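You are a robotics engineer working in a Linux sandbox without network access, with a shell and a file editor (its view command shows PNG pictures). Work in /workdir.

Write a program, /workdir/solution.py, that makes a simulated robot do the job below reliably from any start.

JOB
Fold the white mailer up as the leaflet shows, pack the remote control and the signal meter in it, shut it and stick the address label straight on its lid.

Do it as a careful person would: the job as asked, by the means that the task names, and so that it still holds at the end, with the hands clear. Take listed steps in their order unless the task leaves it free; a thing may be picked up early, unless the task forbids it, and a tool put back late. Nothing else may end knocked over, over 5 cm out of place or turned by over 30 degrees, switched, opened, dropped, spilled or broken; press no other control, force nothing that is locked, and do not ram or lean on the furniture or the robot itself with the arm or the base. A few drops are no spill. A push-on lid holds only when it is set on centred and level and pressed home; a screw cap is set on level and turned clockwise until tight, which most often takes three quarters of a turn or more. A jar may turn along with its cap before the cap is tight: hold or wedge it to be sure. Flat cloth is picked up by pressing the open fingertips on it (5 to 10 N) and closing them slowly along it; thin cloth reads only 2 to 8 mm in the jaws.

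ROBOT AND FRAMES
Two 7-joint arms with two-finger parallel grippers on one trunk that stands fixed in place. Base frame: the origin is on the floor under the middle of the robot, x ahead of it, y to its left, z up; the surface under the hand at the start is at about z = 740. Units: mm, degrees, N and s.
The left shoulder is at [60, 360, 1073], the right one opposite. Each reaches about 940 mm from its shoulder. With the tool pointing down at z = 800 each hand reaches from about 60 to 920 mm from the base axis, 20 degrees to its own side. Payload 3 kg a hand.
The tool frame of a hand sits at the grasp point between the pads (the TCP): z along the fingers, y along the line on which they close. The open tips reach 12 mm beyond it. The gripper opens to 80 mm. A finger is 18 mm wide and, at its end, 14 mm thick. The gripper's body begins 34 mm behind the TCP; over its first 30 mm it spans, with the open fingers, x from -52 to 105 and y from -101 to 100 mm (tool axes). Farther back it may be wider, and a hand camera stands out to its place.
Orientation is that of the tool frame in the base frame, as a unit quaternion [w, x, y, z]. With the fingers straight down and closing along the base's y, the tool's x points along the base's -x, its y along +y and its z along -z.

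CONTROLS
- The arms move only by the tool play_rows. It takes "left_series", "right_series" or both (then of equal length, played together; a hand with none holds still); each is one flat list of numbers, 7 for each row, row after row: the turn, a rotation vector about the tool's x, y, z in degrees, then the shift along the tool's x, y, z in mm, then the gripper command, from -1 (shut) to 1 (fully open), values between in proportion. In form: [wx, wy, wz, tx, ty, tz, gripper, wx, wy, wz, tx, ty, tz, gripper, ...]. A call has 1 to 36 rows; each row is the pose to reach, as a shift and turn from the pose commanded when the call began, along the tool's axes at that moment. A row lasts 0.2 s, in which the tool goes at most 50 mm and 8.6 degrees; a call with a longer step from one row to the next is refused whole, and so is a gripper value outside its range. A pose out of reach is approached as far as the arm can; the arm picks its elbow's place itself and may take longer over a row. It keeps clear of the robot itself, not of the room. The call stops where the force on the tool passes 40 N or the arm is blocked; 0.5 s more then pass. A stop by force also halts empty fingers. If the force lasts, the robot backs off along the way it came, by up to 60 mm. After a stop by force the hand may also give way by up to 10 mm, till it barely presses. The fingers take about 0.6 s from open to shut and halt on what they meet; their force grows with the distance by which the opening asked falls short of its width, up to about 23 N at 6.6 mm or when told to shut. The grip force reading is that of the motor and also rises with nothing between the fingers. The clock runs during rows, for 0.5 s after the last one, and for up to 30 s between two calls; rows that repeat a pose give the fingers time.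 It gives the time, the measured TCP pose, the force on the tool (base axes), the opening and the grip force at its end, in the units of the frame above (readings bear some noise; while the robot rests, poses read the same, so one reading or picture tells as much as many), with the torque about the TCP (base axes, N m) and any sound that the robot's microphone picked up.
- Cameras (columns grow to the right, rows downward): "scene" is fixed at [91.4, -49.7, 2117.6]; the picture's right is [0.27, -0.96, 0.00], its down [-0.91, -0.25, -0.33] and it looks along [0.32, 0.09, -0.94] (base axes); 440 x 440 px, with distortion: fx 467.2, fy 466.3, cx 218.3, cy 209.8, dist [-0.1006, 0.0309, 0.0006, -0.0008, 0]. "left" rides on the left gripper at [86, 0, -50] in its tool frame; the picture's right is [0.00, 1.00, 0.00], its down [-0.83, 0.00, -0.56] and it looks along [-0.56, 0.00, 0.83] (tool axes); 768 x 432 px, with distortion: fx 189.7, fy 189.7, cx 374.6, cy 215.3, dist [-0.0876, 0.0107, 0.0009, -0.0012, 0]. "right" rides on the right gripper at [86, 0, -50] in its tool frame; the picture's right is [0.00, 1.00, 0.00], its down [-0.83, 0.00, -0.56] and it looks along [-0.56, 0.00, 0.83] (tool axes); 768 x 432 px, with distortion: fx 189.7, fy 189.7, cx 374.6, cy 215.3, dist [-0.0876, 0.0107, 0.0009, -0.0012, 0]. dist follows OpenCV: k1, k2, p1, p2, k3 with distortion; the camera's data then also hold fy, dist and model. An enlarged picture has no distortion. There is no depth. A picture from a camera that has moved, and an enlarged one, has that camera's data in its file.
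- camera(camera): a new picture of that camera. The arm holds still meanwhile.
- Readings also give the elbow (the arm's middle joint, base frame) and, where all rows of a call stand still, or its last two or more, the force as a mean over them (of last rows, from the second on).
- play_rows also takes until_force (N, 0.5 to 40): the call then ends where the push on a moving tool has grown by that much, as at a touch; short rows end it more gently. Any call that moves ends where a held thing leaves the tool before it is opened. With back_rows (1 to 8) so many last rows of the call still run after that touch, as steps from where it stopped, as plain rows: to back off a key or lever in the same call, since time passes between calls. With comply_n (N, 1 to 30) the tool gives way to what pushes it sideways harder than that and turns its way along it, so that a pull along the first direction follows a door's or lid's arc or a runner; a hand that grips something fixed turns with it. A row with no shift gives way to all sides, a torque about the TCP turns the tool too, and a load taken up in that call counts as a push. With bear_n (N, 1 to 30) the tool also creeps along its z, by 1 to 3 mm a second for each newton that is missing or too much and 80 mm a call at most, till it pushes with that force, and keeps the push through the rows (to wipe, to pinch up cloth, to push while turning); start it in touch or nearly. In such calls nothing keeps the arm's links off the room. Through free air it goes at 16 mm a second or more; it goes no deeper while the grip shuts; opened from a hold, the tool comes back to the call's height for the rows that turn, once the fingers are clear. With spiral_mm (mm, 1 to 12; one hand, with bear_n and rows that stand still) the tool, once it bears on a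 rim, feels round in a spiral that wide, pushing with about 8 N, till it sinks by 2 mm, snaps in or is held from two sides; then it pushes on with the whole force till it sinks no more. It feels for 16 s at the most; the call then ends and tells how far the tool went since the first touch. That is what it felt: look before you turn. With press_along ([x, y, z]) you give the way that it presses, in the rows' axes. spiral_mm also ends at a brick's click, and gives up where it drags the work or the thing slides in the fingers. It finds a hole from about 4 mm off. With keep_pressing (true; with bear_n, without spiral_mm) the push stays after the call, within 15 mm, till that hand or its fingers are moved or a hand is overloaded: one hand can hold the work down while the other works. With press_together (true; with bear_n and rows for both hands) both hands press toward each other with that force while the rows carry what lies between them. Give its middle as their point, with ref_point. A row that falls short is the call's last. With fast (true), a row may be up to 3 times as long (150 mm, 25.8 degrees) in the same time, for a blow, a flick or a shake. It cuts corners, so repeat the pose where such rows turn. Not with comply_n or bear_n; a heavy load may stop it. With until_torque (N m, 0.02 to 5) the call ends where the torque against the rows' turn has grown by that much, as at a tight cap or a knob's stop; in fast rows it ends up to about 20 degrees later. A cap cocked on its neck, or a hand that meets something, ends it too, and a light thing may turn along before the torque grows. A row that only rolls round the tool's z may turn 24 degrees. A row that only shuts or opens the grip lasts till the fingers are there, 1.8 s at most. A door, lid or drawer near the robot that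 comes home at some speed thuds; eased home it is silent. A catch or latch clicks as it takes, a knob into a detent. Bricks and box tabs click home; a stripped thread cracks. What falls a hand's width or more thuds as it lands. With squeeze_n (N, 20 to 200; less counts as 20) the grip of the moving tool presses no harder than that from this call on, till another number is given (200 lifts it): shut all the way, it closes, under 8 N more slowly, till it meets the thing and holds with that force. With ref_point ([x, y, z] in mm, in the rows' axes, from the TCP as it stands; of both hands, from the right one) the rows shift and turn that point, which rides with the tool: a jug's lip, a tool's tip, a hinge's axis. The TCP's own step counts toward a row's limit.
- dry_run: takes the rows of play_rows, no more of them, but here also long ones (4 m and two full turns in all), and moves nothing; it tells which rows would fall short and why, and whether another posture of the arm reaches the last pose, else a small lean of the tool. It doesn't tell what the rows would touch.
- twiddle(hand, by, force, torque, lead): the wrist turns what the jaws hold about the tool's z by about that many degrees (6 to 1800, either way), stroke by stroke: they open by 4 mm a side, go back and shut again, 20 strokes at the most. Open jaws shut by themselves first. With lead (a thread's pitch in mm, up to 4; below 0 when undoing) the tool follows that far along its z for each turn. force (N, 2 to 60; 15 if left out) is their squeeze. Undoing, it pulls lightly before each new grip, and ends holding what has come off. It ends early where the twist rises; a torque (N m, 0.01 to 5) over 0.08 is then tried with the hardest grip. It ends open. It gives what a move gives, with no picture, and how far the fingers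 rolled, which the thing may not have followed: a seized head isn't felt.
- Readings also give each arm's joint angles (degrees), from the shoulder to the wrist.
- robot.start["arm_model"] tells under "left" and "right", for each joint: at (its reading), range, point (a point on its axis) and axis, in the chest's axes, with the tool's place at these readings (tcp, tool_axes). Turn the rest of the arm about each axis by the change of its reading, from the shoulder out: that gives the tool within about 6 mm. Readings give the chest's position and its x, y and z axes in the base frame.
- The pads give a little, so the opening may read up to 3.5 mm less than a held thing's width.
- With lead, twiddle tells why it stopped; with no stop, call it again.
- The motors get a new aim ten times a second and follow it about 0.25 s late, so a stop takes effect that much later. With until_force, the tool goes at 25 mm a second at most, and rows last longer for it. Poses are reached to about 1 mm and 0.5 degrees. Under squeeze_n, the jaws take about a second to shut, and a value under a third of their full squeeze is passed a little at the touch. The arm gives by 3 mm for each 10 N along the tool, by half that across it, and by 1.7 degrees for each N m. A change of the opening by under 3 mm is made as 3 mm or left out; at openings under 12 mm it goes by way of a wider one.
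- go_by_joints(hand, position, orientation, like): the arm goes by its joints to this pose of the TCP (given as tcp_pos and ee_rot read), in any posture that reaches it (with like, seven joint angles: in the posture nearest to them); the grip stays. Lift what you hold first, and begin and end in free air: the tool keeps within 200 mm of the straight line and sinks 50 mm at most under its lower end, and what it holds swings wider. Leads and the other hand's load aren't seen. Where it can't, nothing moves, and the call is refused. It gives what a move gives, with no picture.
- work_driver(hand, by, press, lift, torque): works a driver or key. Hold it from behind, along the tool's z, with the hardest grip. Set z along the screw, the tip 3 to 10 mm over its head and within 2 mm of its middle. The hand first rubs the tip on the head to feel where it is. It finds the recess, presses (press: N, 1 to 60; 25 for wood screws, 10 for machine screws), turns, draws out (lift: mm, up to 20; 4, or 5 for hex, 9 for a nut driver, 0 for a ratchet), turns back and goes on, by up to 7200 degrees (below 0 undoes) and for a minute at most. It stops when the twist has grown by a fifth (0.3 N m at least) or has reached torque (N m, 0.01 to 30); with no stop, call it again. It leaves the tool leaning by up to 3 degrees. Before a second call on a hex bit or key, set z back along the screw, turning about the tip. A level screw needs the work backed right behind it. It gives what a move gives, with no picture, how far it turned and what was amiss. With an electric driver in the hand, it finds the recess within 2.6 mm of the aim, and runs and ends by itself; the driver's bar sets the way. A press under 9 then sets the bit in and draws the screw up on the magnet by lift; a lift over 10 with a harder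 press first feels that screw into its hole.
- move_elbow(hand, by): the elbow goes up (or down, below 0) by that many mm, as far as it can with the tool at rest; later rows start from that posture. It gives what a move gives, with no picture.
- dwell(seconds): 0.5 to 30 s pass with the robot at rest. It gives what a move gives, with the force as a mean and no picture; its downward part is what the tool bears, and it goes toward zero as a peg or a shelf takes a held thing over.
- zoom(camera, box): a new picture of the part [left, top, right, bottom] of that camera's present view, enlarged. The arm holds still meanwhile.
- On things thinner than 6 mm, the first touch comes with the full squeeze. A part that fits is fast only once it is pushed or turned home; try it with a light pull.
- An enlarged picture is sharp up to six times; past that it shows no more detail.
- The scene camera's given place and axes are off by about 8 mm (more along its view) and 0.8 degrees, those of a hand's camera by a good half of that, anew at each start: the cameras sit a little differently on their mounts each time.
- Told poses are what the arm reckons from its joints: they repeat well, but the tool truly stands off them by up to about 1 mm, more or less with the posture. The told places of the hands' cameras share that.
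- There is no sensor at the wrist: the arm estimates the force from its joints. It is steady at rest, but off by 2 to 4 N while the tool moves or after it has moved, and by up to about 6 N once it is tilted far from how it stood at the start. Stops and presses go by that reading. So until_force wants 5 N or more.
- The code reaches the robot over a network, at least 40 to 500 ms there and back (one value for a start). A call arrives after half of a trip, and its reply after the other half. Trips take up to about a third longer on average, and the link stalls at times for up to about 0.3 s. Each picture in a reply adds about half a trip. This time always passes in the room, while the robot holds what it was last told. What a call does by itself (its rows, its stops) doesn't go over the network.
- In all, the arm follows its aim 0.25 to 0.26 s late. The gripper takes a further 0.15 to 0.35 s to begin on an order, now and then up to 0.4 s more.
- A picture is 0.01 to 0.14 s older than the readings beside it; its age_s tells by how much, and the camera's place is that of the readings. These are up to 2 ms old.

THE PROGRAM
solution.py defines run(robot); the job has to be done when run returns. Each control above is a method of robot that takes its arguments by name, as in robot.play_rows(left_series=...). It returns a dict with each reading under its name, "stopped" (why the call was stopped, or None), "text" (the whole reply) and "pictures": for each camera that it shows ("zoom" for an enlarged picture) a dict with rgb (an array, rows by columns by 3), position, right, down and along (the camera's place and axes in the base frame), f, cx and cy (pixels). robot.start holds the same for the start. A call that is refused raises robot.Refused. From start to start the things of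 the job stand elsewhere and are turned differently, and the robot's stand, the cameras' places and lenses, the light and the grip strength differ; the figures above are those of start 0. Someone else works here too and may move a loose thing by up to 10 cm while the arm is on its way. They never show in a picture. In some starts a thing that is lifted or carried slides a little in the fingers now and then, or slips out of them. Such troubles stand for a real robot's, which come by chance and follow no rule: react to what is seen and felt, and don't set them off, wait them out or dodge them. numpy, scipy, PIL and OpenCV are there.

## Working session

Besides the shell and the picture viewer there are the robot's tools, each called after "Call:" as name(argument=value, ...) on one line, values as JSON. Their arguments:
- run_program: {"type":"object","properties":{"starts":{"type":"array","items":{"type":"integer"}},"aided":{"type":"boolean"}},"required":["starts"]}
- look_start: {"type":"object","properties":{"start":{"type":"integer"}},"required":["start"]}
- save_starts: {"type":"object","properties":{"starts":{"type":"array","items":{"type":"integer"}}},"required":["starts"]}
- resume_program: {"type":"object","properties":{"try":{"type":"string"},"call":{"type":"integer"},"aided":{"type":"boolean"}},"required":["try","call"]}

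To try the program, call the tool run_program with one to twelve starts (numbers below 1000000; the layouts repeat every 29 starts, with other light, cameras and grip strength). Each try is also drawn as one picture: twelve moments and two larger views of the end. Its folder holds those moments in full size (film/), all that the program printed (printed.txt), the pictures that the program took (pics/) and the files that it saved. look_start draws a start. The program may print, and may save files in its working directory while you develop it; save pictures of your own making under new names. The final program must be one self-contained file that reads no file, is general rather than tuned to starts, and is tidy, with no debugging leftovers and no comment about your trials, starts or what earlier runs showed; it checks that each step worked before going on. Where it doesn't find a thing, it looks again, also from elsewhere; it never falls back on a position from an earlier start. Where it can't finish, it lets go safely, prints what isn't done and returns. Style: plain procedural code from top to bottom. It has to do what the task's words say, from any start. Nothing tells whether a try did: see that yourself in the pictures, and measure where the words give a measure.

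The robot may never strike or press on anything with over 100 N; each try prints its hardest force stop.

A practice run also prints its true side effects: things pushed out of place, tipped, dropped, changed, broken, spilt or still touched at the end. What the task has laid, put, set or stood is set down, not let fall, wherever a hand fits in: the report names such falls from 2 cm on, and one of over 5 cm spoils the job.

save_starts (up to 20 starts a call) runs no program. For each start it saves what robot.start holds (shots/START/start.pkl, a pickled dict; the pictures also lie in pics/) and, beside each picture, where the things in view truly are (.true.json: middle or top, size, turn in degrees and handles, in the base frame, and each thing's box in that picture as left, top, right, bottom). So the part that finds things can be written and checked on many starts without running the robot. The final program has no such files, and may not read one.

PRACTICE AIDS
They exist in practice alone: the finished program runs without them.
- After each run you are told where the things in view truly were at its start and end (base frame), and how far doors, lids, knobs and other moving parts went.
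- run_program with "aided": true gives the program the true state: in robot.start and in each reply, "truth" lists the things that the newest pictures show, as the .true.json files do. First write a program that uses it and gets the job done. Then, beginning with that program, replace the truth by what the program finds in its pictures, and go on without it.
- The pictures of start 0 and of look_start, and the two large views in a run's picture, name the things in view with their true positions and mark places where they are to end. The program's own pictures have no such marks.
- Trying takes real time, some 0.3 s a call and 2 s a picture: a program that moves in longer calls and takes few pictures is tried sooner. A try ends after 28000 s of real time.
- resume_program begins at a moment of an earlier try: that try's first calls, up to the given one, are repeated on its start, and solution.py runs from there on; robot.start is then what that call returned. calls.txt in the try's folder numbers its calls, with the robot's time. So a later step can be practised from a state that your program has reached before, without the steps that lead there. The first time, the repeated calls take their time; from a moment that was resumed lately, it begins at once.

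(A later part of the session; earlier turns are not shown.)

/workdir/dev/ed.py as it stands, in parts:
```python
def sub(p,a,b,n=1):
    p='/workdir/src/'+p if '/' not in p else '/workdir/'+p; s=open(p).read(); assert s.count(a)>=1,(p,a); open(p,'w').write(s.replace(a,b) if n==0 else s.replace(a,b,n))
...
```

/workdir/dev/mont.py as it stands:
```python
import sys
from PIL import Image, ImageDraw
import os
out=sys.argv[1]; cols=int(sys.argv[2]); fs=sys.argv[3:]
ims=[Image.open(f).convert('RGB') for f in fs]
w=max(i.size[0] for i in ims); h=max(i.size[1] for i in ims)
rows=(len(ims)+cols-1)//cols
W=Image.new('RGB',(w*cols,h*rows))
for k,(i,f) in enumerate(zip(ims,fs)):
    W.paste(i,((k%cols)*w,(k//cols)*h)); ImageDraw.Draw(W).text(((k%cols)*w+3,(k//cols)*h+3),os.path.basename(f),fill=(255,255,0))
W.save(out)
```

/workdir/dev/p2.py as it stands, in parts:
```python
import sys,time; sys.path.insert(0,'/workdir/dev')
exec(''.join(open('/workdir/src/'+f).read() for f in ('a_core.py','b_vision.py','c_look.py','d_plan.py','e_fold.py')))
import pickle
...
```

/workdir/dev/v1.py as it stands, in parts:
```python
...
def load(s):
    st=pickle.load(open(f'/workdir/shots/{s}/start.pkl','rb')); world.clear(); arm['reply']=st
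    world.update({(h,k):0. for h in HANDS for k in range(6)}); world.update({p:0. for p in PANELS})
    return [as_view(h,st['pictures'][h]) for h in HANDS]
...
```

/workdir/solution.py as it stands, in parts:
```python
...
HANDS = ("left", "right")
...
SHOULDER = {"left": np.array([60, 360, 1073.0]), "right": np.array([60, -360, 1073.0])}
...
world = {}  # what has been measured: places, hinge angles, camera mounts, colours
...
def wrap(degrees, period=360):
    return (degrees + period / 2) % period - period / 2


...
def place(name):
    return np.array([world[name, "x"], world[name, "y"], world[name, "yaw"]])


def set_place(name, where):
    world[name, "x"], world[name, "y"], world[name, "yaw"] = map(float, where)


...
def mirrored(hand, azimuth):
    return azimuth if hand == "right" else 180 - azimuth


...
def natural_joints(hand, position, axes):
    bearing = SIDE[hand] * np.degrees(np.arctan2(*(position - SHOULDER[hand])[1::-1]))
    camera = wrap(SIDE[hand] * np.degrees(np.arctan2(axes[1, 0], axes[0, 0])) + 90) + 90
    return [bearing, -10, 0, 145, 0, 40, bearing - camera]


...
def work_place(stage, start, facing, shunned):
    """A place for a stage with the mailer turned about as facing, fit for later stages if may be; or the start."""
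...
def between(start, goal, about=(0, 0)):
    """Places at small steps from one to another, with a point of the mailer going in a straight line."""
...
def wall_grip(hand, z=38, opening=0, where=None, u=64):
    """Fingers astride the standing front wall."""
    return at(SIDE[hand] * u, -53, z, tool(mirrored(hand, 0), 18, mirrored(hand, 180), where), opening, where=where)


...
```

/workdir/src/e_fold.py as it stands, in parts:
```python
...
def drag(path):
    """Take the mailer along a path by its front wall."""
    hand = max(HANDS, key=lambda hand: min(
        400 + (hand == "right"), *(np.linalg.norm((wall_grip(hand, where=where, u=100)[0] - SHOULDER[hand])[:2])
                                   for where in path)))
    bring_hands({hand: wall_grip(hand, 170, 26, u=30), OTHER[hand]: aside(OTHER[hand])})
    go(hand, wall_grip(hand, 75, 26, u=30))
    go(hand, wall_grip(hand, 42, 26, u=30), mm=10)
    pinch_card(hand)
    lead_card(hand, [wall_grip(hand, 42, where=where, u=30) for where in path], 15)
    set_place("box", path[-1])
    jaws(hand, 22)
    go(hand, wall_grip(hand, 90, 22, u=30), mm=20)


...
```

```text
truly, at the end (base frame, mm): white mailer inside top [520.0, 18.0, 743.0], turned -10.0 degrees; signal meter middle [517.0, 17.0, 767.0], turned -10.0 degrees; address label middle [541.0, 11.0, 800.0], turned -10.0 degrees; white mailer right wall top middle [610.0, -2.0, 800.0], turned to 92.6 degrees (shut 90.0, open 0.0); white mailer lid middle [519.0, 14.0, 798.0], turned to 91.5 degrees (shut 90.0, open 0.0); white mailer back wall middle [528.0, 64.0, 771.0], turned to 91.1 degrees (shut 90.0, open 0.0); white mailer front wall middle [510.0, -37.0, 771.0], turned to 89.3 degrees (shut 90.0, open 0.0); white mailer tuck flap middle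 [510.0, -34.0, 770.0], turned to 88.1 degrees (shut 90.0, open 0.0); white mailer right lid wing middle [602.0, 0.0, 777.0], turned to 89.9 degrees (shut 90.0, open 0.0); white mailer left wall top middle [428.0, 30.0, 800.0], turned to 93.7 degrees (shut 90.0, open 0.0); white mailer right inner wall middle [606.0, -2.0, 772.0], turned to 86.7 degrees (shut 90.0, open 0.0); white mailer right outer wall middle [613.0, -3.0, 771.0], turned to 89.5 degrees (shut 90.0, open 0.0); white mailer left lid wing middle [436.0, 30.0, 777.0], turned to 89.1 degrees (shut 90.0, open 0.0); white mailer left inner wall middle [431.0, 29.0, 771.0], turned to 85.6 degrees (shut 90.0, open 0.0); white mailer left outer wall middle [424.0, 31.0, 771.0], turned to 89.5 degrees (shut 90.0, open 0.0); label feeder middle [702.0, -220.0, 777.0], turned -91.0 degrees
truly, parts that move: white mailer right front ear turns from 90 (shut) to 0 (open) degrees: -0 at the start, -29.2 to 143.3 on the way, 89.4 at the end; white mailer right inner wall turns from 90 (shut) to 0 (open) degrees: -0 at the start, -0 to 111.3 on the way, 86.7 at the end; white mailer right wall top turns from 90 (shut) to 0 (open) degrees: -0 at the start, -0.4 to 92.9 on the way, 92.6 at the end; white mailer right outer wall turns from 90 (shut) to 0 (open) degrees: -0 at the start, -0.8 to 90.5 on the way, 89.5 at the end; white mailer left front ear turns from 90 (shut) to 0 (open) degrees: -0 at the start, -29.2 to 143.2 on the way, 89.4 at the end; white mailer left inner wall turns from 90 (shut) to 0 (open) degrees: -0 at the start, -0 to 110.6 on the way, 85.6 at the end; white mailer front wall turns from 90 (shut) to 0 (open) degrees: 0 at the start, 0 to 148.9 on the way, 89.3 at the end; white mailer left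 wall top turns from 90 (shut) to 0 (open) degrees: -0 at the start, -0.4 to 98.3 on the way, 93.7 at the end
Trouble: the meter slipped out of the fingers
The mailer is folded, packed, shut and labelled.

start 185: the program ran to its end; ended at 1144 s after 570 calls; force stops 1, the hardest at 40 N; side effects: none; picture: runs/134_start185/film.png
truly, at the start (base frame, mm): white mailer middle [553.0, 176.0, 741.0], turned -114.0 degrees; remote control middle [772.0, 422.0, 748.0], turned 70.0 degrees; white mailer inside top [557.0, 174.0, 743.0], turned -114.0 degrees; signal meter middle [564.0, 462.0, 748.0], turned -13.0 degrees; address label middle [700.0, -87.0, 815.0], turned -122.0 degrees; white mailer left front ear middle [527.0, 313.0, 741.0], turned to -0.0 degrees (shut 90.0, open 0.0); white mailer right inner wall middle [476.0, 2.0, 741.0], turned to -0.0 degrees (shut 90.0, open 0.0); white mailer right wall top middle [489.0, 31.0, 741.0], turned to -0.0 degrees (shut 90.0, open 0.0); white mailer right outer wall middle [502.0, 61.0, 741.0], turned to -0.0 degrees (shut 90.0, open 0.0); white mailer left inner wall middle [630.0, 350.0, 741.0], turned to -0.0 degrees (shut 90.0, open 0.0); white mailer left wall top middle [617.0, 321.0, 741.0], turned to -0.0 degrees (shut 90.0, open 0.0); white mailer left outer wall middle [604.0, 291.0, 741.0], turned to -0.0 degrees (shut 90.0, open 0.0); white mailer right back ear middle [579.0, 38.0, 741.0], turned to 0.0 degrees (shut 90.0, open 0.0); white mailer right front ear middle [434.0, 103.0, 741.0], turned to -0.0 degrees (shut 90.0, open 0.0); white mailer front wall middle [479.0, 209.0, 741.0], turned to 0.0 degrees (shut 90.0, open 0.0); white mailer right lid wing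 middle [657.0, 14.0, 741.0], turned to 0.0 degrees (shut 90.0, open 0.0)
truly, at the end (base frame, mm): white mailer middle [518.0, 164.0, 741.0], turned 0.0 degrees; white mailer inside top [518.0, 168.0, 743.0], turned 0.0 degrees; signal meter middle [519.0, 166.0, 767.0], turned -1.0 degrees; address label middle [541.0, 164.0, 800.0], turned 0.0 degrees; white mailer lid middle [518.0, 164.0, 798.0], turned to 91.5 degrees (shut 90.0, open 0.0); white mailer back wall middle [518.0, 215.0, 771.0], turned to 91.1 degrees (shut 90.0, open 0.0); white mailer right wall top middle [611.0, 164.0, 800.0], turned to 90.7 degrees (shut 90.0, open 0.0); white mailer front wall middle [518.0, 112.0, 771.0], turned to 89.3 degrees (shut 90.0, open 0.0); white mailer tuck flap middle [518.0, 115.0, 770.0], turned to 88.0 degrees (shut 90.0, open 0.0); white mailer right lid wing middle [603.0, 165.0, 777.0], turned to 90.1 degrees (shut 90.0, open 0.0); white mailer right inner wall middle [607.0, 164.0, 772.0], turned to 88.6 degrees (shut 90.0, open 0.0); white mailer right outer wall middle [614.0, 164.0, 771.0], turned to 89.5 degrees (shut 90.0, open 0.0); white mailer left wall top middle [425.0, 164.0, 800.0], turned to 93.5 degrees (shut 90.0, open 0.0); white mailer left front ear middle [426.0, 134.0, 770.0], turned to 89.4 degrees (shut 90.0, open 0.0); white mailer left lid wing middle [433.0, 165.0, 777.0], turned to 89.0 degrees (shut 90.0, open 0.0); white mailer left inner wall middle [429.0, 164.0, 771.0], turned to 85.8 degrees (shut 90.0, open 0.0)
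truly, parts that move: white mailer left front ear turns from 90 (shut) to 0 (open) degrees: -0 at the start, -28.8 to 144.8 on the way, 89.4 at the end; white mailer right inner wall turns from 90 (shut) to 0 (open) degrees: -0 at the start, -0 to 118.3 on the way, 88.6 at the end; white mailer right wall top turns from 90 (shut) to 0 (open) degrees: -0 at the start, -0.4 to 91.7 on the way, 90.7 at the end; white mailer right outer wall turns from 90 (shut) to 0 (open) degrees: -0 at the start, -0 to 90.5 on the way, 89.5 at the end; white mailer left inner wall turns from 90 (shut) to 0 (open) degrees: -0 at the start, -0 to 109.4 on the way, 85.8 at the end; white mailer left wall top turns from 90 (shut) to 0 (open) degrees: -0 at the start, -0.4 to 98.2 on the way, 93.5 at the end; white mailer left outer wall turns from 90 (shut) to 0 (open) degrees: -0 at the start, -0.5 to 90.4 on the way, 89.5 at the end; white mailer right back ear turns from 90 (shut) to 0 (open) degrees: 0 at the start, -35.4 to 147.5 on the way, 89.5 at the end
Trouble: a move was stopped: stopped in row 7 (right hand): the force on the tool passed its limit at 40 N (the readings are from after the stop) (hand on the other arm); the commanded pose is now the measured one
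Trouble: the right arm found no way
The mailer is folded, packed, shut and labelled.

start 186: the program ran to its end; ended at 1230 s after 566 calls; force stops 0; side effects: none; picture: runs/134_start186/film.png
truly, at the start (base frame, mm): white mailer middle [474.0, 94.0, 741.0], turned 128.0 degrees; remote control middle [475.0, 346.0, 748.0], turned 66.0 degrees; white mailer inside top [471.0, 91.0, 743.0], turned 128.0 degrees; signal meter middle [656.0, 240.0, 748.0], turned 19.0 degrees; address label middle [575.0, -309.0, 815.0], turned -95.0 degrees; label feeder middle [615.0, -313.0, 777.0], turned -95.0 degrees; white mailer left inner wall middle [591.0, -57.0, 741.0], turned to -0.0 degrees (shut 90.0, open 0.0); white mailer left wall top middle [571.0, -31.0, 741.0], turned to -0.0 degrees (shut 90.0, open 0.0); white mailer left back ear middle [481.0, -46.0, 741.0], turned to 0.0 degrees (shut 90.0, open 0.0); white mailer right front ear middle [466.0, 233.0, 741.0], turned to -0.0 degrees (shut 90.0, open 0.0); white mailer left outer wall middle [551.0, -5.0, 741.0], turned to -0.0 degrees (shut 90.0, open 0.0); white mailer left lid wing middle [412.0, -89.0, 741.0], turned to 0.0 degrees (shut 90.0, open 0.0); white mailer right wall top middle [377.0, 219.0, 741.0], turned to -0.0 degrees (shut 90.0, open 0.0); white mailer right inner wall middle [357.0, 244.0, 741.0], turned to 0.0 degrees (shut 90.0, open 0.0); white mailer right outer wall middle [397.0, 193.0, 741.0], turned to -0.0 degrees (shut 90.0, open 0.0); white mailer front wall middle [538.0, 143.0, 741.0], turned to 0.0 degrees (shut 90.0, open 0.0)
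truly, at the end (base frame, mm): white mailer inside top [449.0, 35.0, 743.0], turned 0.0 degrees; signal meter middle [446.0, 32.0, 767.0], turned -180.0 degrees; address label middle [471.0, 31.0, 800.0], turned 0.0 degrees; white mailer lid middle [449.0, 32.0, 798.0], turned to 91.5 degrees (shut 90.0, open 0.0); white mailer back wall middle [449.0, 82.0, 771.0], turned to 91.1 degrees (shut 90.0, open 0.0); white mailer right wall top middle [541.0, 31.0, 800.0], turned to 93.7 degrees (shut 90.0, open 0.0); white mailer front wall middle [449.0, -20.0, 771.0], turned to 89.3 degrees (shut 90.0, open 0.0); white mailer tuck flap middle [449.0, -17.0, 770.0], turned to 88.1 degrees (shut 90.0, open 0.0); white mailer right lid wing middle [533.0, 33.0, 777.0], turned to 89.6 degrees (shut 90.0, open 0.0); white mailer right inner wall middle [538.0, 31.0, 771.0], turned to 85.6 degrees (shut 90.0, open 0.0); white mailer left wall top middle [356.0, 32.0, 800.0], turned to 94.0 degrees (shut 90.0, open 0.0); white mailer right outer wall middle [545.0, 31.0, 771.0], turned to 89.5 degrees (shut 90.0, open 0.0); white mailer left back ear middle [356.0, 60.0, 769.0], turned to 89.5 degrees (shut 90.0, open 0.0); white mailer left front ear middle [356.0, 2.0, 770.0], turned to 89.4 degrees (shut 90.0, open 0.0); white mailer left lid wing middle [364.0, 33.0, 777.0], turned to 89.7 degrees (shut 90.0, open 0.0); white mailer left inner wall middle [360.0, 32.0, 771.0], turned to 85.3 degrees (shut 90.0, open 0.0)
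truly, parts that move: white mailer left inner wall turns from 90 (shut) to 0 (open) degrees: -0 at the start, -0 to 110.6 on the way, 85.3 at the end; white mailer left wall top turns from 90 (shut) to 0 (open) degrees: -0 at the start, -0.4 to 98.3 on the way, 94 at the end; white mailer left back ear turns from 90 (shut) to 0 (open) degrees: 0 at the start, -45.7 to 148.2 on the way, 89.5 at the end; white mailer right front ear turns from 90 (shut) to 0 (open) degrees: -0 at the start, -31.7 to 143.2 on the way, 89.4 at the end; white mailer left outer wall turns from 90 (shut) to 0 (open) degrees: -0 at the start, -0 to 90.4 on the way, 89.6 at the end; white mailer left lid wing turns from 90 (shut) to 0 (open) degrees: 0 at the start, 0 to 152 on the way, 89.7 at the end; white mailer right wall top turns from 90 (shut) to 0 (open) degrees: -0 at the start, -0.4 to 93.8 on the way, 93.7 at the end; white mailer right inner wall turns from 90 (shut) to 0 (open) degrees: 0 at the start, 0 to 111.1 on the way, 85.6 at the end
The mailer is folded, packed, shut and labelled.

start 187: the program ran to its end; ended at 1215 s after 671 calls; force stops 0; side effects: none; picture: runs/134_start187/film.png
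truly, at the start (base frame, mm): white mailer middle [557.0, 57.0, 741.0], turned 117.0 degrees; remote control middle [345.0, 275.0, 748.0], turned -38.0 degrees; white mailer inside top [553.0, 56.0, 743.0], turned 117.0 degrees; signal meter middle [477.0, 367.0, 748.0], turned 39.0 degrees; address label middle [378.0, -200.0, 815.0], turned -105.0 degrees; white mailer left inner wall middle [643.0, -113.0, 741.0], turned to -0.0 degrees (shut 90.0, open 0.0); white mailer left wall top middle [628.0, -84.0, 741.0], turned to -0.0 degrees (shut 90.0, open 0.0); white mailer left back ear middle [538.0, -81.0, 741.0], turned to 0.0 degrees (shut 90.0, open 0.0); white mailer left outer wall middle [613.0, -55.0, 741.0], turned to -0.0 degrees (shut 90.0, open 0.0); label feeder middle [417.0, -210.0, 777.0], turned -105.0 degrees; white mailer left lid wing middle [461.0, -110.0, 741.0], turned to 0.0 degrees (shut 90.0, open 0.0); white mailer left front ear middle [680.0, -9.0, 741.0], turned to -0.0 degrees (shut 90.0, open 0.0); white mailer back wall middle [484.0, 21.0, 741.0], turned to -0.0 degrees (shut 90.0, open 0.0); white mailer right inner wall middle [471.0, 227.0, 741.0], turned to -0.0 degrees (shut 90.0, open 0.0); white mailer lid middle [413.0, -15.0, 741.0], turned to -0.0 degrees (shut 90.0, open 0.0); white mailer right wall top middle [485.0, 199.0, 741.0], turned to -0.0 degrees (shut 90.0, open 0.0)
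truly, at the end (base frame, mm): white mailer middle [583.0, 185.0, 741.0], turned -163.0 degrees; remote control middle [585.0, 183.0, 751.0], turned 16.0 degrees; white mailer inside top [584.0, 181.0, 743.0], turned -163.0 degrees; signal meter middle [588.0, 184.0, 767.0], turned 17.0 degrees; address label middle [378.0, -200.0, 815.0], turned -105.0 degrees; white mailer tuck flap middle [628.0, 35.0, 842.0], turned to 65.4 degrees (shut 90.0, open 0.0); white mailer right lid wing middle [530.0, 67.0, 830.0], turned to 90.0 degrees (shut 90.0, open 0.0); white mailer lid middle [612.0, 88.0, 809.0], turned to -80.0 degrees (shut 90.0, open 0.0); white mailer left wall top middle [672.0, 212.0, 800.0], turned to 93.9 degrees (shut 90.0, open 0.0); white mailer left lid wing middle [692.0, 116.0, 830.0], turned to 90.0 degrees (shut 90.0, open 0.0); white mailer front wall middle [568.0, 234.0, 771.0], turned to 90.6 degrees (shut 90.0, open 0.0); white mailer left inner wall middle [668.0, 211.0, 771.0], turned to 85.4 degrees (shut 90.0, open 0.0); white mailer left outer wall middle [675.0, 213.0, 771.0], turned to 89.5 degrees (shut 90.0, open 0.0); white mailer right wall top middle [494.0, 159.0, 800.0], turned to 90.7 degrees (shut 90.0, open 0.0); white mailer back wall middle [598.0, 136.0, 771.0], turned to 89.6 degrees (shut 90.0, open 0.0); leaflet middle [837.0, 69.0, 873.0], turned -91.0 degrees
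truly, parts that move: white mailer left inner wall turns from 90 (shut) to 0 (open) degrees: -0 at the start, -0 to 110.5 on the way, 85.4 at the end; white mailer left wall top turns from 90 (shut) to 0 (open) degrees: -0 at the start, -0.4 to 98.2 on the way, 93.9 at the end; white mailer left back ear turns from 90 (shut) to 0 (open) degrees: 0 at the start, -48.1 to 147.4 on the way, 89.4 at the end; white mailer left outer wall turns from 90 (shut) to 0 (open) degrees: -0 at the start, -0 to 90.4 on the way, 89.5 at the end; white mailer left lid wing turns from 90 (shut) to 0 (open) degrees: 0 at the start, 0 to 152.7 on the way, 90 at the end; white mailer left front ear turns from 90 (shut) to 0 (open) degrees: -0 at the start, -29.7 to 144.1 on the way, 89.5 at the end; white mailer back wall turns from 90 (shut) to 0 (open) degrees: -0 at the start, -0.1 to 152.5 on the way, 89.6 at the end; white mailer right inner wall turns from 90 (shut) to 0 (open) degrees: -0 at the start, -0 to 113.3 on the way, 88.7 at the end
Trouble: the right arm found no way
Trouble: the right arm found no way
Trouble: the right arm found no way
Trouble: the right arm found no way
Trouble: the right arm found no way
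Trouble: the right arm found no way
Trouble: the right arm found no way
Trouble: the right arm found no way
Trouble: the right arm found no way
Trouble: the right arm found no way
Trouble: the right arm found no way
Trouble: the mailer could not be brought to a free place
Not done: shutting it, labelling it

start 188: the program ran to its end; ended at 1370 s after 593 calls; force stops 0; side effects: none; picture: runs/134_start188/film.png
truly, at the start (base frame, mm): white mailer middle [366.0, -58.0, 741.0], turned -112.0 degrees; remote control middle [393.0, 247.0, 748.0], turned 159.0 degrees; white mailer inside top [370.0, -60.0, 743.0], turned -112.0 degrees; signal meter middle [559.0, 126.0, 748.0], turned -14.0 degrees; address label middle [445.0, -445.0, 815.0], turned -112.0 degrees; white mailer left inner wall middle [436.0, 119.0, 741.0], turned to -0.0 degrees (shut 90.0, open 0.0); white mailer right lid wing middle [476.0, -216.0, 741.0], turned to 0.0 degrees (shut 90.0, open 0.0); white mailer right back ear middle [398.0, -195.0, 741.0], turned to 0.0 degrees (shut 90.0, open 0.0); white mailer left wall top middle [425.0, 89.0, 741.0], turned to -0.0 degrees (shut 90.0, open 0.0); label feeder middle [483.0, -460.0, 777.0], turned -112.0 degrees; white mailer right inner wall middle [296.0, -235.0, 741.0], turned to -0.0 degrees (shut 90.0, open 0.0); white mailer left outer wall middle [412.0, 58.0, 741.0], turned to -0.0 degrees (shut 90.0, open 0.0); white mailer right wall top middle [308.0, -206.0, 741.0], turned to -0.0 degrees (shut 90.0, open 0.0); white mailer left back ear middle [482.0, 19.0, 741.0], turned to 0.0 degrees (shut 90.0, open 0.0); white mailer right outer wall middle [320.0, -175.0, 741.0], turned to -0.0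 degrees (shut 90.0, open 0.0); white mailer lid middle [515.0, -118.0, 741.0], turned to -0.0 degrees (shut 90.0, open 0.0)
truly, at the end (base frame, mm): signal meter middle [440.0, 12.0, 767.0], turned -2.0 degrees; address label middle [469.0, 5.0, 800.0], turned -1.0 degrees; white mailer lid middle [447.0, 7.0, 798.0], turned to 91.5 degrees (shut 90.0, open 0.0); white mailer back wall middle [447.0, 57.0, 771.0], turned to 91.1 degrees (shut 90.0, open 0.0); white mailer right wall top middle [540.0, 6.0, 800.0], turned to 92.5 degrees (shut 90.0, open 0.0); white mailer front wall middle [447.0, -45.0, 771.0], turned to 89.3 degrees (shut 90.0, open 0.0); white mailer tuck flap middle [447.0, -42.0, 770.0], turned to 88.1 degrees (shut 90.0, open 0.0); white mailer right lid wing middle [532.0, 7.0, 777.0], turned to 89.7 degrees (shut 90.0, open 0.0); white mailer right inner wall middle [536.0, 6.0, 772.0], turned to 86.8 degrees (shut 90.0, open 0.0); white mailer left wall top middle [354.0, 7.0, 800.0], turned to 93.9 degrees (shut 90.0, open 0.0); white mailer right outer wall middle [543.0, 6.0, 771.0], turned to 89.5 degrees (shut 90.0, open 0.0); white mailer left lid wing middle [363.0, 8.0, 777.0], turned to 90.2 degrees (shut 90.0, open 0.0); white mailer left front ear middle [354.0, -22.0, 770.0], turned to 89.4 degrees (shut 90.0, open 0.0); white mailer left inner wall middle [358.0, 7.0, 771.0], turned to 85.4 degrees (shut 90.0, open 0.0); white mailer left outer wall middle [351.0, 7.0, 771.0], turned to 89.6 degrees (shut 90.0, open 0.0); leaflet middle [780.0, -83.0, 873.0], turned -88.0 degrees
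truly, parts that move: white mailer left inner wall turns from 90 (shut) to 0 (open) degrees: -0 at the start, -0 to 108.4 on the way, 85.4 at the end; white mailer right lid wing turns from 90 (shut) to 0 (open) degrees: 0 at the start, 0 to 152.1 on the way, 89.7 at the end; white mailer right back ear turns from 90 (shut) to 0 (open) degrees: 0 at the start, -34.9 to 148.3 on the way, 89.5 at the end; white mailer left wall top turns from 90 (shut) to 0 (open) degrees: -0 at the start, -0.4 to 98.2 on the way, 93.9 at the end; white mailer right inner wall turns from 90 (shut) to 0 (open) degrees: -0 at the start, -0 to 114.7 on the way, 86.8 at the end; white mailer left outer wall turns from 90 (shut) to 0 (open) degrees: -0 at the start, -0.8 to 90.4 on the way, 89.6 at the end; white mailer right wall top turns from 90 (shut) to 0 (open) degrees: -0 at the start, -0.4 to 92.8 on the way, 92.5 at the end; white mailer left back ear turns from 90 (shut) to 0 (open) degrees: 0 at the start, -34.9 to 147.8 on the way, 89.5 at the end
The mailer is folded, packed, shut and labelled.
```

```bash
cd /workdir; grep -h -A16 "^def bring_hands" src/*.py; grep -h -A5 "^def wrist_roll\|^def aside" src/*.py;  grep -h -A9 "^def rise" src/*.py; grep -h -A30 "^def work_place" src/*.py; awk '{printf "%s:%s ", $1, substr($4,1,2)}' runs/134_start187/calls.txt | tr ' ' '\n' | tail -175 | head -75 | tr '\n' ' '
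```

```text
def bring_hands(poses, *elbows):
    """Take both hands through free air to two poses, the one whose way is clearer first."""
    rise()
    room = {hand: np.linalg.norm(poses[hand][0][:2] - arm[OTHER[hand]][0][:2]) for hand in HANDS}
    first, second = sorted(HANDS, key=room.get, reverse=True)
    postures = {hand: np.add(natural_joints(hand, *poses[hand][:2]), change) for hand, change in elbows}
    try:
        travel(first, poses[first], postures.get(first))
    except Trouble:
        travel(second, aside(second))
        travel(first, poses[first], postures.get(first))
    travel(second, poses[second], postures.get(second))
    move({hand: [poses[hand]] * 3 for hand in HANDS})


def overhead(camera=270, tilt=15, apart=135, ahead=-35, z=330):
    """Poses that hold the two cameras left and right above the middle of the mailer."""
def aside(hand, by=340):
    return watching(hand, 440, -SIDE[hand] * by)


def bring_hands(poses, *elbows):
    """Take both hands through free air to two poses, the one whose way is clearer first."""
--
def wrist_roll(hand, pose):
    """How far the last joint has to turn from where the hand is to a pose."""
    return abs(natural_joints(hand, *pose[:2])[6] - natural_joints(hand, *arm[hand][:2])[6])


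def filled(zone):
def rise(height=200):
    """Take both hands straight up to a height above the table, as far as they can go."""
    for hand in (arm["busy"], OTHER[arm["busy"]]):
        if arm[hand][0][2] < TABLE + height - 5:
            go(hand, shifted(hand, (0, 0, TABLE + height - arm[hand][0][2])), slack=60)


def watching(hand, x, y, z=330, camera=270, tilt=15):
    """The pose that holds a hand's camera over a point of the table, or as near to it as the arm reaches."""
    position, axes, opening = at(-y, x, z, tool(mirrored(hand, camera), tilt, 270, SQUARE), 80, CAMERA, SQUARE)
def work_place(stage, start, facing, shunned):
    """A place for a stage with the mailer turned about as facing, fit for later stages if may be; or the start."""
    grid = np.meshgrid(np.arange(310, 640, 8), np.arange(-160, 260, 8), facing + np.array([-10, 0, 10]))
    places = np.vstack([np.stack(grid, -1).reshape(-1, 3), start])
    cost = (3 * abs(wrap(places[:, 2] - facing)) + 0.25 * abs(places[:, 0] - 450) + 0.003 * (places[:, 1] - 20) ** 2
            + 0.05 * np.linalg.norm(places[:, :2] - start[:2], axis=1)
            + sum(150 * (np.linalg.norm(places[:, :2] - where[:2], axis=1) < 40) for where in shunned))
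    cost[:-1] += crowding(stage, places[:-1], 12) + 60
    cost[-1] += crowding(stage, places[-1:], 5)[0] + 100 * max(0, abs(wrap(start[2] - facing)) - 13)
    if np.argmin(cost) == len(cost) - 1:
        return start
    later = list(ZONES)[list(ZONES).index(stage) + 1:-2]
    suits = np.cumprod([crowding(name, places[:-1], 12) <= 40 for name in later], axis=0)
    return places[np.argmin(cost[:-1] - 25 * np.sum(suits, axis=0))]


def between(start, goal, about=(0, 0)):
    """Places at small steps from one to another, with a point of the mailer going in a straight line."""
    first, last = laid(about, start), laid(about, goal)
    count = int(max(np.linalg.norm(last - first) / 12, abs(goal[2] - start[2]) / 3)) + 1
    yaws = np.linspace(start[2], goal[2], count + 1)[1:]
    middles = np.linspace(first, last, count + 1)[1:]
    return [np.array([*(middle - np.array(about) @ np.array([unit(yaw), unit(yaw + 90)])), yaw])
            for middle, yaw in zip(middles, yaws)]


def stances():
    """For each hand and each side for its camera, the cells of the map on which its shut fingers can stand."""
    top, found = heights(("label", "leaflet"), 18), {}
    for hand in HANDS:
        distance = np.linalg.norm(GRID - SHOULDER[hand][:2], axis=-1)
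464:pl 465:ca 466:zo 467:pl 468:ca 469:zo 470:pl 471:pl 472:pl 473:pl 474:pl 475:pl 476:pl 477:pl 478:pl 479:pl 480:pl 481:go 482:go 483:pl 484:zo 485:zo 486:zo 487:zo 488:go 489:go 490:pl 491:ca 492:zo 493:pl 494:ca 495:zo 496:pl 497:pl 498:pl 499:pl 500:pl 501:pl 502:pl 503:pl 504:pl 505:pl 506:pl 507:go 508:go 509:pl 510:zo 511:zo 512:zo 513:zo 514:go 515:go 516:pl 517:pl 518:pl 519:pl 520:pl 521:pl 522:pl 523:pl 524:go 525:go 526:pl 527:zo 528:zo 529:go 530:go 531:go 532:go 533:go 534:go 535:go 536:pl 537:zo 538:zo 
```

```bash
cd /workdir && ls dev; cat dev/fakeall.sh; grep -n "^def \|^class \|    def " dev/fake.py | cut -c1-150; grep -h -A22 "^def crowding" src/*.py; grep -h "work_place cpu.* lid " runs/1[012][0-9]_start*/log.txt | sed -E 's/.* lid //; s/ +/ /g' | awk -F'->' '{a=$1;b=$2;gsub(/ /,"",a);gsub(/ /,"",b); if(a!=b) print}' | grep "1[789]0\.\]" | sort | uniq | head -20; grep -c "found no way" runs/1[0-3][0-9]_start*/printed.txt | grep -v ":0"
```

```text
L
c1.py
debug.py
e1.py
e10.py
e2.py
e3.py
e4.py
e5.py
e6.py
e7.py
e8.py
e9.py
ed.py
endchk.py
f1.py
f1b.py
f2.py
f2b.py
fake.py
fakeall.sh
k1.py
kin.py
layouts.pkl
lib0.py
looks.py
m1.py
m2.py
m3.py
m4.py
m5.py
m6.py
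m7.py
merge.py
mont.py
off.py
ortho.py
p1.py
p2.py
st.py
t.py
t1.py
t2.py
t3.py
v1.py
v2.py
vis0.py
cd /workdir; (python dev/fake.py $(seq 0 14) > /tmp/f1.txt 2>&1 &  python dev/fake.py $(seq 15 28) > /tmp/f2.txt 2>&1; wait); cat /tmp/f1.txt /tmp/f2.txt | grep -v "^The m" | sed 's/\. / /g; s/\.\]/]/g; s/  */ /g; s/ lay_label:arms=[0-9]*//; s/ raise_back_wall:arms=3//; s/ -90\]/]/g; s/ 270\]/]/g; s/[SD][0-9]*=\[ */[/g; s/ROLLr=\[[^]]*\] //; s/park /P/g; s/remote=\[[^]]*\]/r/; s/meter=\[[^]]*\]/m/' > /tmp/fall.txt; grep ":\|TROUBLE" /tmp/fall.txt
8:def seg(a,b,n=6): return np.linspace(a,b,n)
9:class Fake:
11:    def __init__(s):
13:    def note(s,kind,val):
17:    def track(s,h,p,R,q,it=12):
27:    def body(s,h):
31:    def check(s):
38:    def reply(s):
44:    def play_rows(s,**kw):
60:    def go_by_joints(s,hand,position,orientation,like):
65:    def dwell(s,seconds): s.t+=seconds; return s.reply()
67:def look(aims): bring_hands(overhead()); world.update(aims)
68:def relocate(h,n): fake.held=SIZES[n][1] if n!='label' else 0; fake.free=n=='label'; return 0
69:def lies_inside(n): fake.held=3; return True
70:def label_is_on(): return True
71:def close_view(*a): return None
72:def fit_edges(*a): return {'label':(9,9)}
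73:def recover(t): fake.notes['TROUBLE '+str(t)]=1; rise()
74:def survey(): 
78:def choose_label_grip(*a):
81:def park(n,t): _p(n,t); fake.notes['park '+n]=place(n); fake.held=3
83:def slide_blank(g,p): _s(g,p); fake.notes['S%d'%len(fake.notes)]=place('box')
85:def roll_side(h): fake.notes['ROLL'+h[0]]=place('box'); _r(h)
87:def drag(p): _d(p); fake.held=3; fake.notes['D%d'%len(fake.notes)]=place('box')
def crowding(stage, places, margin):
    """A cost for each of some places: what would be in the way there in a stage, or how it is too near the robot."""
    points = filled(ZONES[stage])
    spots = spread_over(points, places)
    if stage == "flaps":
        spots = np.where(places[:, 1, None, None] > LEFT_FROM, spread_over(points * (-1, 1, 1), places), spots)
    depths = [np.maximum(0, (under(heights(names, margin), spots) - points[:, 2]).max(axis=1))
              for names in (("label", "leaflet"), *zip(loose_items()))]
    nearest = max(world["edge"] + (110 if stage == "lid" else 62), NEAREST[stage] - 6) + margin
    cost = 15 * depths[0] + sum(20 * (depth > 0) for depth in depths[1:]) + 25 * np.maximum(0, nearest - places[:, 0])
    if stage == "ears":
        for hand in HANDS:
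            hinges = spread_over(np.array([(SIDE[hand] * 92, 51)]), places)[:, 0]
            cost += 10 * np.maximum(0, 452 + margin - np.linalg.norm(hinges - SHOULDER[hand][:2], axis=1))
    if stage == "lid":
        cost += 3 * np.maximum(0, 190 - np.linalg.norm(places[:, :2] - laid((0, -140), place("label")), axis=1))
    return cost


def work_place(stage, start, facing, shunned):
    """A place for a stage with the mailer turned about as facing, fit for later stages if may be; or the start."""
    grid = np.meshgrid(np.arange(310, 640, 8), np.arange(-160, 260, 8), facing + np.array([-10, 0, 10]))
    places = np.vstack([np.stack(grid, -1).reshape(-1, 3), start])
[431.5 24.4 269.4] -> [446. 40. 180.]
[431.8 32.7 270.1] -> [446. 48. 180.]
[432.5 33.1 271. ] -> [446. 48. 180.]
[443.2 34.3 307. ] -> [446. 72. 180.]
[443.4 57.1 233.2] -> [446. 72. 180.]
[444.9 23.7 348.4] -> [446. 72. 180.]
[560.5 137.4 269.7] -> [454. 240. 180.]
[561.6 136.5 269.2] -> [454. 240. 180.]
runs/107_start99/printed.txt:1
runs/134_start185/printed.txt:1
runs/134_start187/printed.txt:11
```

```bash
cd /workdir && sed -n '1,7p;17,26p;60,64p' dev/fake.py | cut -c1-220; cat > /tmp/w.py <<'EOF'
import pickle,glob
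exec(open('/workdir/solution.py').read())
np.set_printoptions(precision=0,suppress=True)
st=pickle.load(open('/workdir/runs/109_start71/state11.pkl','rb'))
world.update(st['world']); print(world['front hand'],place('box'),place('label'),world['edge'])
set_place('box',(583,185,-163))
for front in HANDS:
    facing=mirrored(front,0); start=np.append(place("box")[:2], facing + wrap(world["box", "yaw"] - facing))
    goal=work_place('lid',start,facing,()); print(front,start,goal)
    path = between(start, (*goal[:2], start[2] + wrap(goal[2] - start[2])))
    for hand in HANDS:
        d=[np.linalg.norm((wall_grip(hand, where=where, u=100)[0] - SHOULDER[hand])[:2]) for where in path]
        g=[wall_grip(hand,170,where=w,u=30) for w in path]
        wr=[np.linalg.norm(p-210*a[:,2]-SHOULDER[hand]) for p,a,_ in g]
        print(' ',hand,min(d).round(),'wrist',min(wr).round(),max(wr).round(),natural_joints(hand,*g[0][:2])[6].round(),natural_joints(hand,*g[-1][:2])[6].round())
EOF
python /tmp/w.py; grep -h "work_place" runs/109_start71/log.txt runs/107_start71/log.txt | grep " lid \| left " | cut -c1-120; python dev/mont.py /tmp/m.png 3 runs/134_start187/film/{08,09,11}*.png; python -c "
import cv2; im=cv2.imread('/tmp/m.png'); cv2.imwrite('/tmp/m.png',cv2.resize(im,None,fx=1000/im.shape[1],fy=1000/im.shape[1],interpolation=cv2.INTER_AREA))"; for f in $(ls runs/134_start187/pics/*zoom.json | tail -28 | head -8); do python -c "
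import json,sys; j=json.load(open('$f')); print('$f'[-13:], [round(x) for x in j['position']])"; done
```

```text
"""Kinematic stand-in for the robot: checks reach, joint limits and arm-arm distance for every layout."""
import sys,time,pickle,traceback; sys.path.insert(0,'/workdir/dev')
import glob
exec(compile(''.join(open(f).read() for f in sorted(glob.glob('/workdir/src/[a-h]_*.py'))).replace('for hand in fingers) < 1.5','for hand in fingers) < -1').replace('7.5 < thickness < 12','True'),'sol','exec'))
np.set_printoptions(precision=0,suppress=True,linewidth=200)
import os; V=os.environ.get('V')
ST=pickle.load(open('/workdir/shots/1/start.pkl','rb'))
    def track(s,h,p,R,q,it=12):
        low,high=np.array(ST['arm_model'][h]['range']).T
        for i in range(it):
            p1,R1,P,A=forward(h,q); e=np.append((p-p1)/300,cv2.Rodrigues(R@R1.T)[0])
            if abs(e).max()<0.002 and i: break
            J=np.hstack([np.cross(A,p1-P)/300,A]).T
            for _ in range(2):
                d=np.degrees(J.T@np.linalg.solve(J@J.T+0.001*np.eye(6),e)); J[:,((q<=low)&(d<0))|((q>=high)&(d>0))]=0
            q=np.clip(q+d*min(1,15/(abs(d).max()+1e-9)),low,high)
        p1,R1,P,A=forward(h,q); return q,np.linalg.norm(p1-p)+100*np.linalg.norm(cv2.Rodrigues(R@R1.T)[0])
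    def go_by_joints(s,hand,position,orientation,like):
        w,x,y,z=orientation; s.pose[hand]=(np.array(position),Rotation.from_quat([x,y,z,w]).as_matrix())
        s.q[hand],e=s.track(hand,*s.pose[hand],np.array(like),60); s.t+=2
        if e>3: s.note('go'+hand[0],e)
        s.check(); return s.reply()
left [454. 242. 180.] [ 380. -200. -105.] 246.0
left [583. 185. 197.] [590. 216. 180.]
  left 619.0 wrist 616.0 637.0 -154.0 -171.0
  right 708.0 wrist 713.0 764.0 37.0 52.0
right [ 583.  185. -163.] [454. 152.   0.]
  left 357.0 wrist 366.0 604.0 -148.0 36.0
  right 593.0 wrist 598.0 696.0 31.0 -133.0
[464 948s] == work_place cpu 0.4 left [563.2 136.7 -90.2] -> [563.2 136.7 -90.2]
[564 1134s] == work_place cpu 0.2 lid [560.5 137.4 269.7] -> [454. 240. 180.]
[579 1166s] == work_place cpu 0.2 lid [453.5 241.7 179.8] -> [453.5 241.7 179.8]
[425 870s] == work_place cpu 0.3 left [564.2 135.5 269.4] -> [564.2 135.5 269.4]
[535 1076s] == work_place cpu 0.2 lid [561.6 136.5 269.2] -> [454. 240. 180.]
[550 1110s] == work_place cpu 0.2 lid [453.2 242.1 179.9] -> [453.2 242.1 179.9]
565_zoom.json [580, 265, 1070]
566_zoom.json [579, -8, 1072]
567_zoom.json [580, 265, 1070]
568_zoom.json [579, -8, 1071]
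583_zoom.json [547, 299, 1070]
584_zoom.json [547, 27, 1071]
596_zoom.json [556, 274, 1070]
597_zoom.json [554, 2, 1071]
```

```bash
cd /workdir && cat > /tmp/e.py <<'EOF'
exec(open('dev/ed.py').read())
sub('e_fold.py','''    """Take the mailer along a path by its front wall."""
    hand = max(HANDS, key=lambda hand: min(
        400 + (hand == "right"), *(np.linalg.norm((wall_grip(hand, where=where, u=100)[0] - SHOULDER[hand])[:2])
                                   for where in path)))
''','''    """Take the mailer along a path by its front wall, with an arm that is neither cramped nor stretched there."""
    def ease(hand):
        spans = [np.linalg.norm((wall_grip(hand, where=where, u=100)[0] - SHOULDER[hand])[:2]) for where in path]
        return min(400 + (hand == "right"), min(spans), 1070 - max(spans))

    hand = max(HANDS, key=ease)
''')
EOF
python /tmp/e.py; sed -n '27,37p;74,80p;88,110p' dev/fake.py | cut -c1-260; grep -h -A24 "^def press_label" src/g_label.py; awk '{printf "%s:%s ", $1, substr($4,1,2)}' runs/134_start185/calls.txt | tr ' ' '\n' | tail -62 | tr '\n' ' '
```

```text
    def body(s,h):
        p,R,P,A=forward(h,s.q[h])
        pts=np.vstack([seg(P[1],P[3]),seg(P[3],P[4],8),seg(P[4],P[6],3),seg(P[6],p-110*R[:,2],2),p+seg((0,-72,-66),(0,72,-66))@R.T,p+np.array([(86,0,-62),(0,0,0)])@R.T])
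        return pts,np.array([65]*6+[55]*8+[55]*3+[45]*2+[33]*6+[20,10])
    def check(s):
        (a,ra),(b,rb)=s.body('left'),s.body('right')
        d=(np.linalg.norm(a[:,None]-b,axis=2)-ra[:,None]-rb).min()
        if d<-2: s.note('arms',-d)
        for pts,r in((a,ra),(b,rb)):
            d=(under(s.top,pts[:-8])+TABLE-pts[:-8,2]+r[:-8]*0.7).max()
            if d>0: s.note('link',d)
def survey(): 
    world.update(L[layout]); world['packed']=[]; world['edge']=max(244,world['leaflet','x']-465); fake.top=heights(('label','leaflet'),2)
    for poses in (overhead(z=270), overhead(0, 0, 250, 0, 260), overhead(90, 0, 130, 130, 290),overhead(0, 0, 220, 60, 330), overhead()): move({hand: [pose] for hand, pose in poses.items()})
_c=choose_label_grip
def choose_label_grip(*a):
    t=time.time(); r=_c(*a); fake.notes[f'{r[0]} {r[1]}']=round(time.time()-t); return r
_p=park
for layout in map(int,sys.argv[1:]):
    fake=Fake(); world.clear(); arm['reply']=ST; fake.pose={h:measured(h) for h in HANDS}; fake.held=3; fake.free=False
    run(fake); print(layout,'t=%.0f'%fake.t,' '.join(f'{k}={v}' for k,v in fake.notes.items()),flush=True)
def press_label(hand):
    """Dab the label down from its far end to its near end."""
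    axes = tool(270)
    bring_hands({OTHER[hand]: aside(OTHER[hand]), hand: at(LABEL_U, 30, 170, axes, 30)})
    go(hand, at(LABEL_U, 30, 75, axes, 30), mm=25)
    for v in (32, 16, 0, -16, -32):
        for opening in (0, 30):
            go(hand, shifted(hand, (0, 0, 5)), *[at(LABEL_U, v, 66, axes, opening)] * 2, mm=18)
            go(hand, at(LABEL_U, v, 54, axes, opening), mm=2, until_force=8)
    go(hand, at(LABEL_U, -32, 150, axes, 0), mm=20)


def label_is_on():
    """Whether the label's print shows where it belongs on the lid."""
    patch = filled([(rectangle(LABEL_U - 24, LABEL_U + 24, -36, 36), 61)])
    spots = point(0, 0, 0) + patch @ spin(world["box", "yaw"]).T
    view = close_view("right", "box")
    low, high = np.int32(project(view, spots).min(axis=0)), np.int32(project(view, spots).max(axis=0))
    patch = view["tones"][low[1]:high[1], low[0]:high[0], 1]
    return np.mean(patch < 0.7 * np.percentile(patch, 80)) > 0.04
506:go 507:go 508:pl 509:pl 510:pl 511:pl 512:pl 513:pl 514:dw 515:pl 516:pl 517:pl 518:go 519:go 520:pl 521:zo 522:zo 523:go 524:go 525:pl 526:ca 527:zo 528:go 529:go 530:pl 531:pl 532:pl 533:pl 534:pl 535:go 536:go 537:pl 538:zo 539:pl 540:pl 541:pl 542:pl 543:pl 544:pl 545:pl 546:pl 547:pl 548:pl 549:pl 550:pl 551:go 552:go 553:pl 554:zo 555:zo 556:zo 557:go 558:go 559:go 560:go 561:go 562:go 563:go 564:pl 565:zo 566:zo 567:zo 
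```

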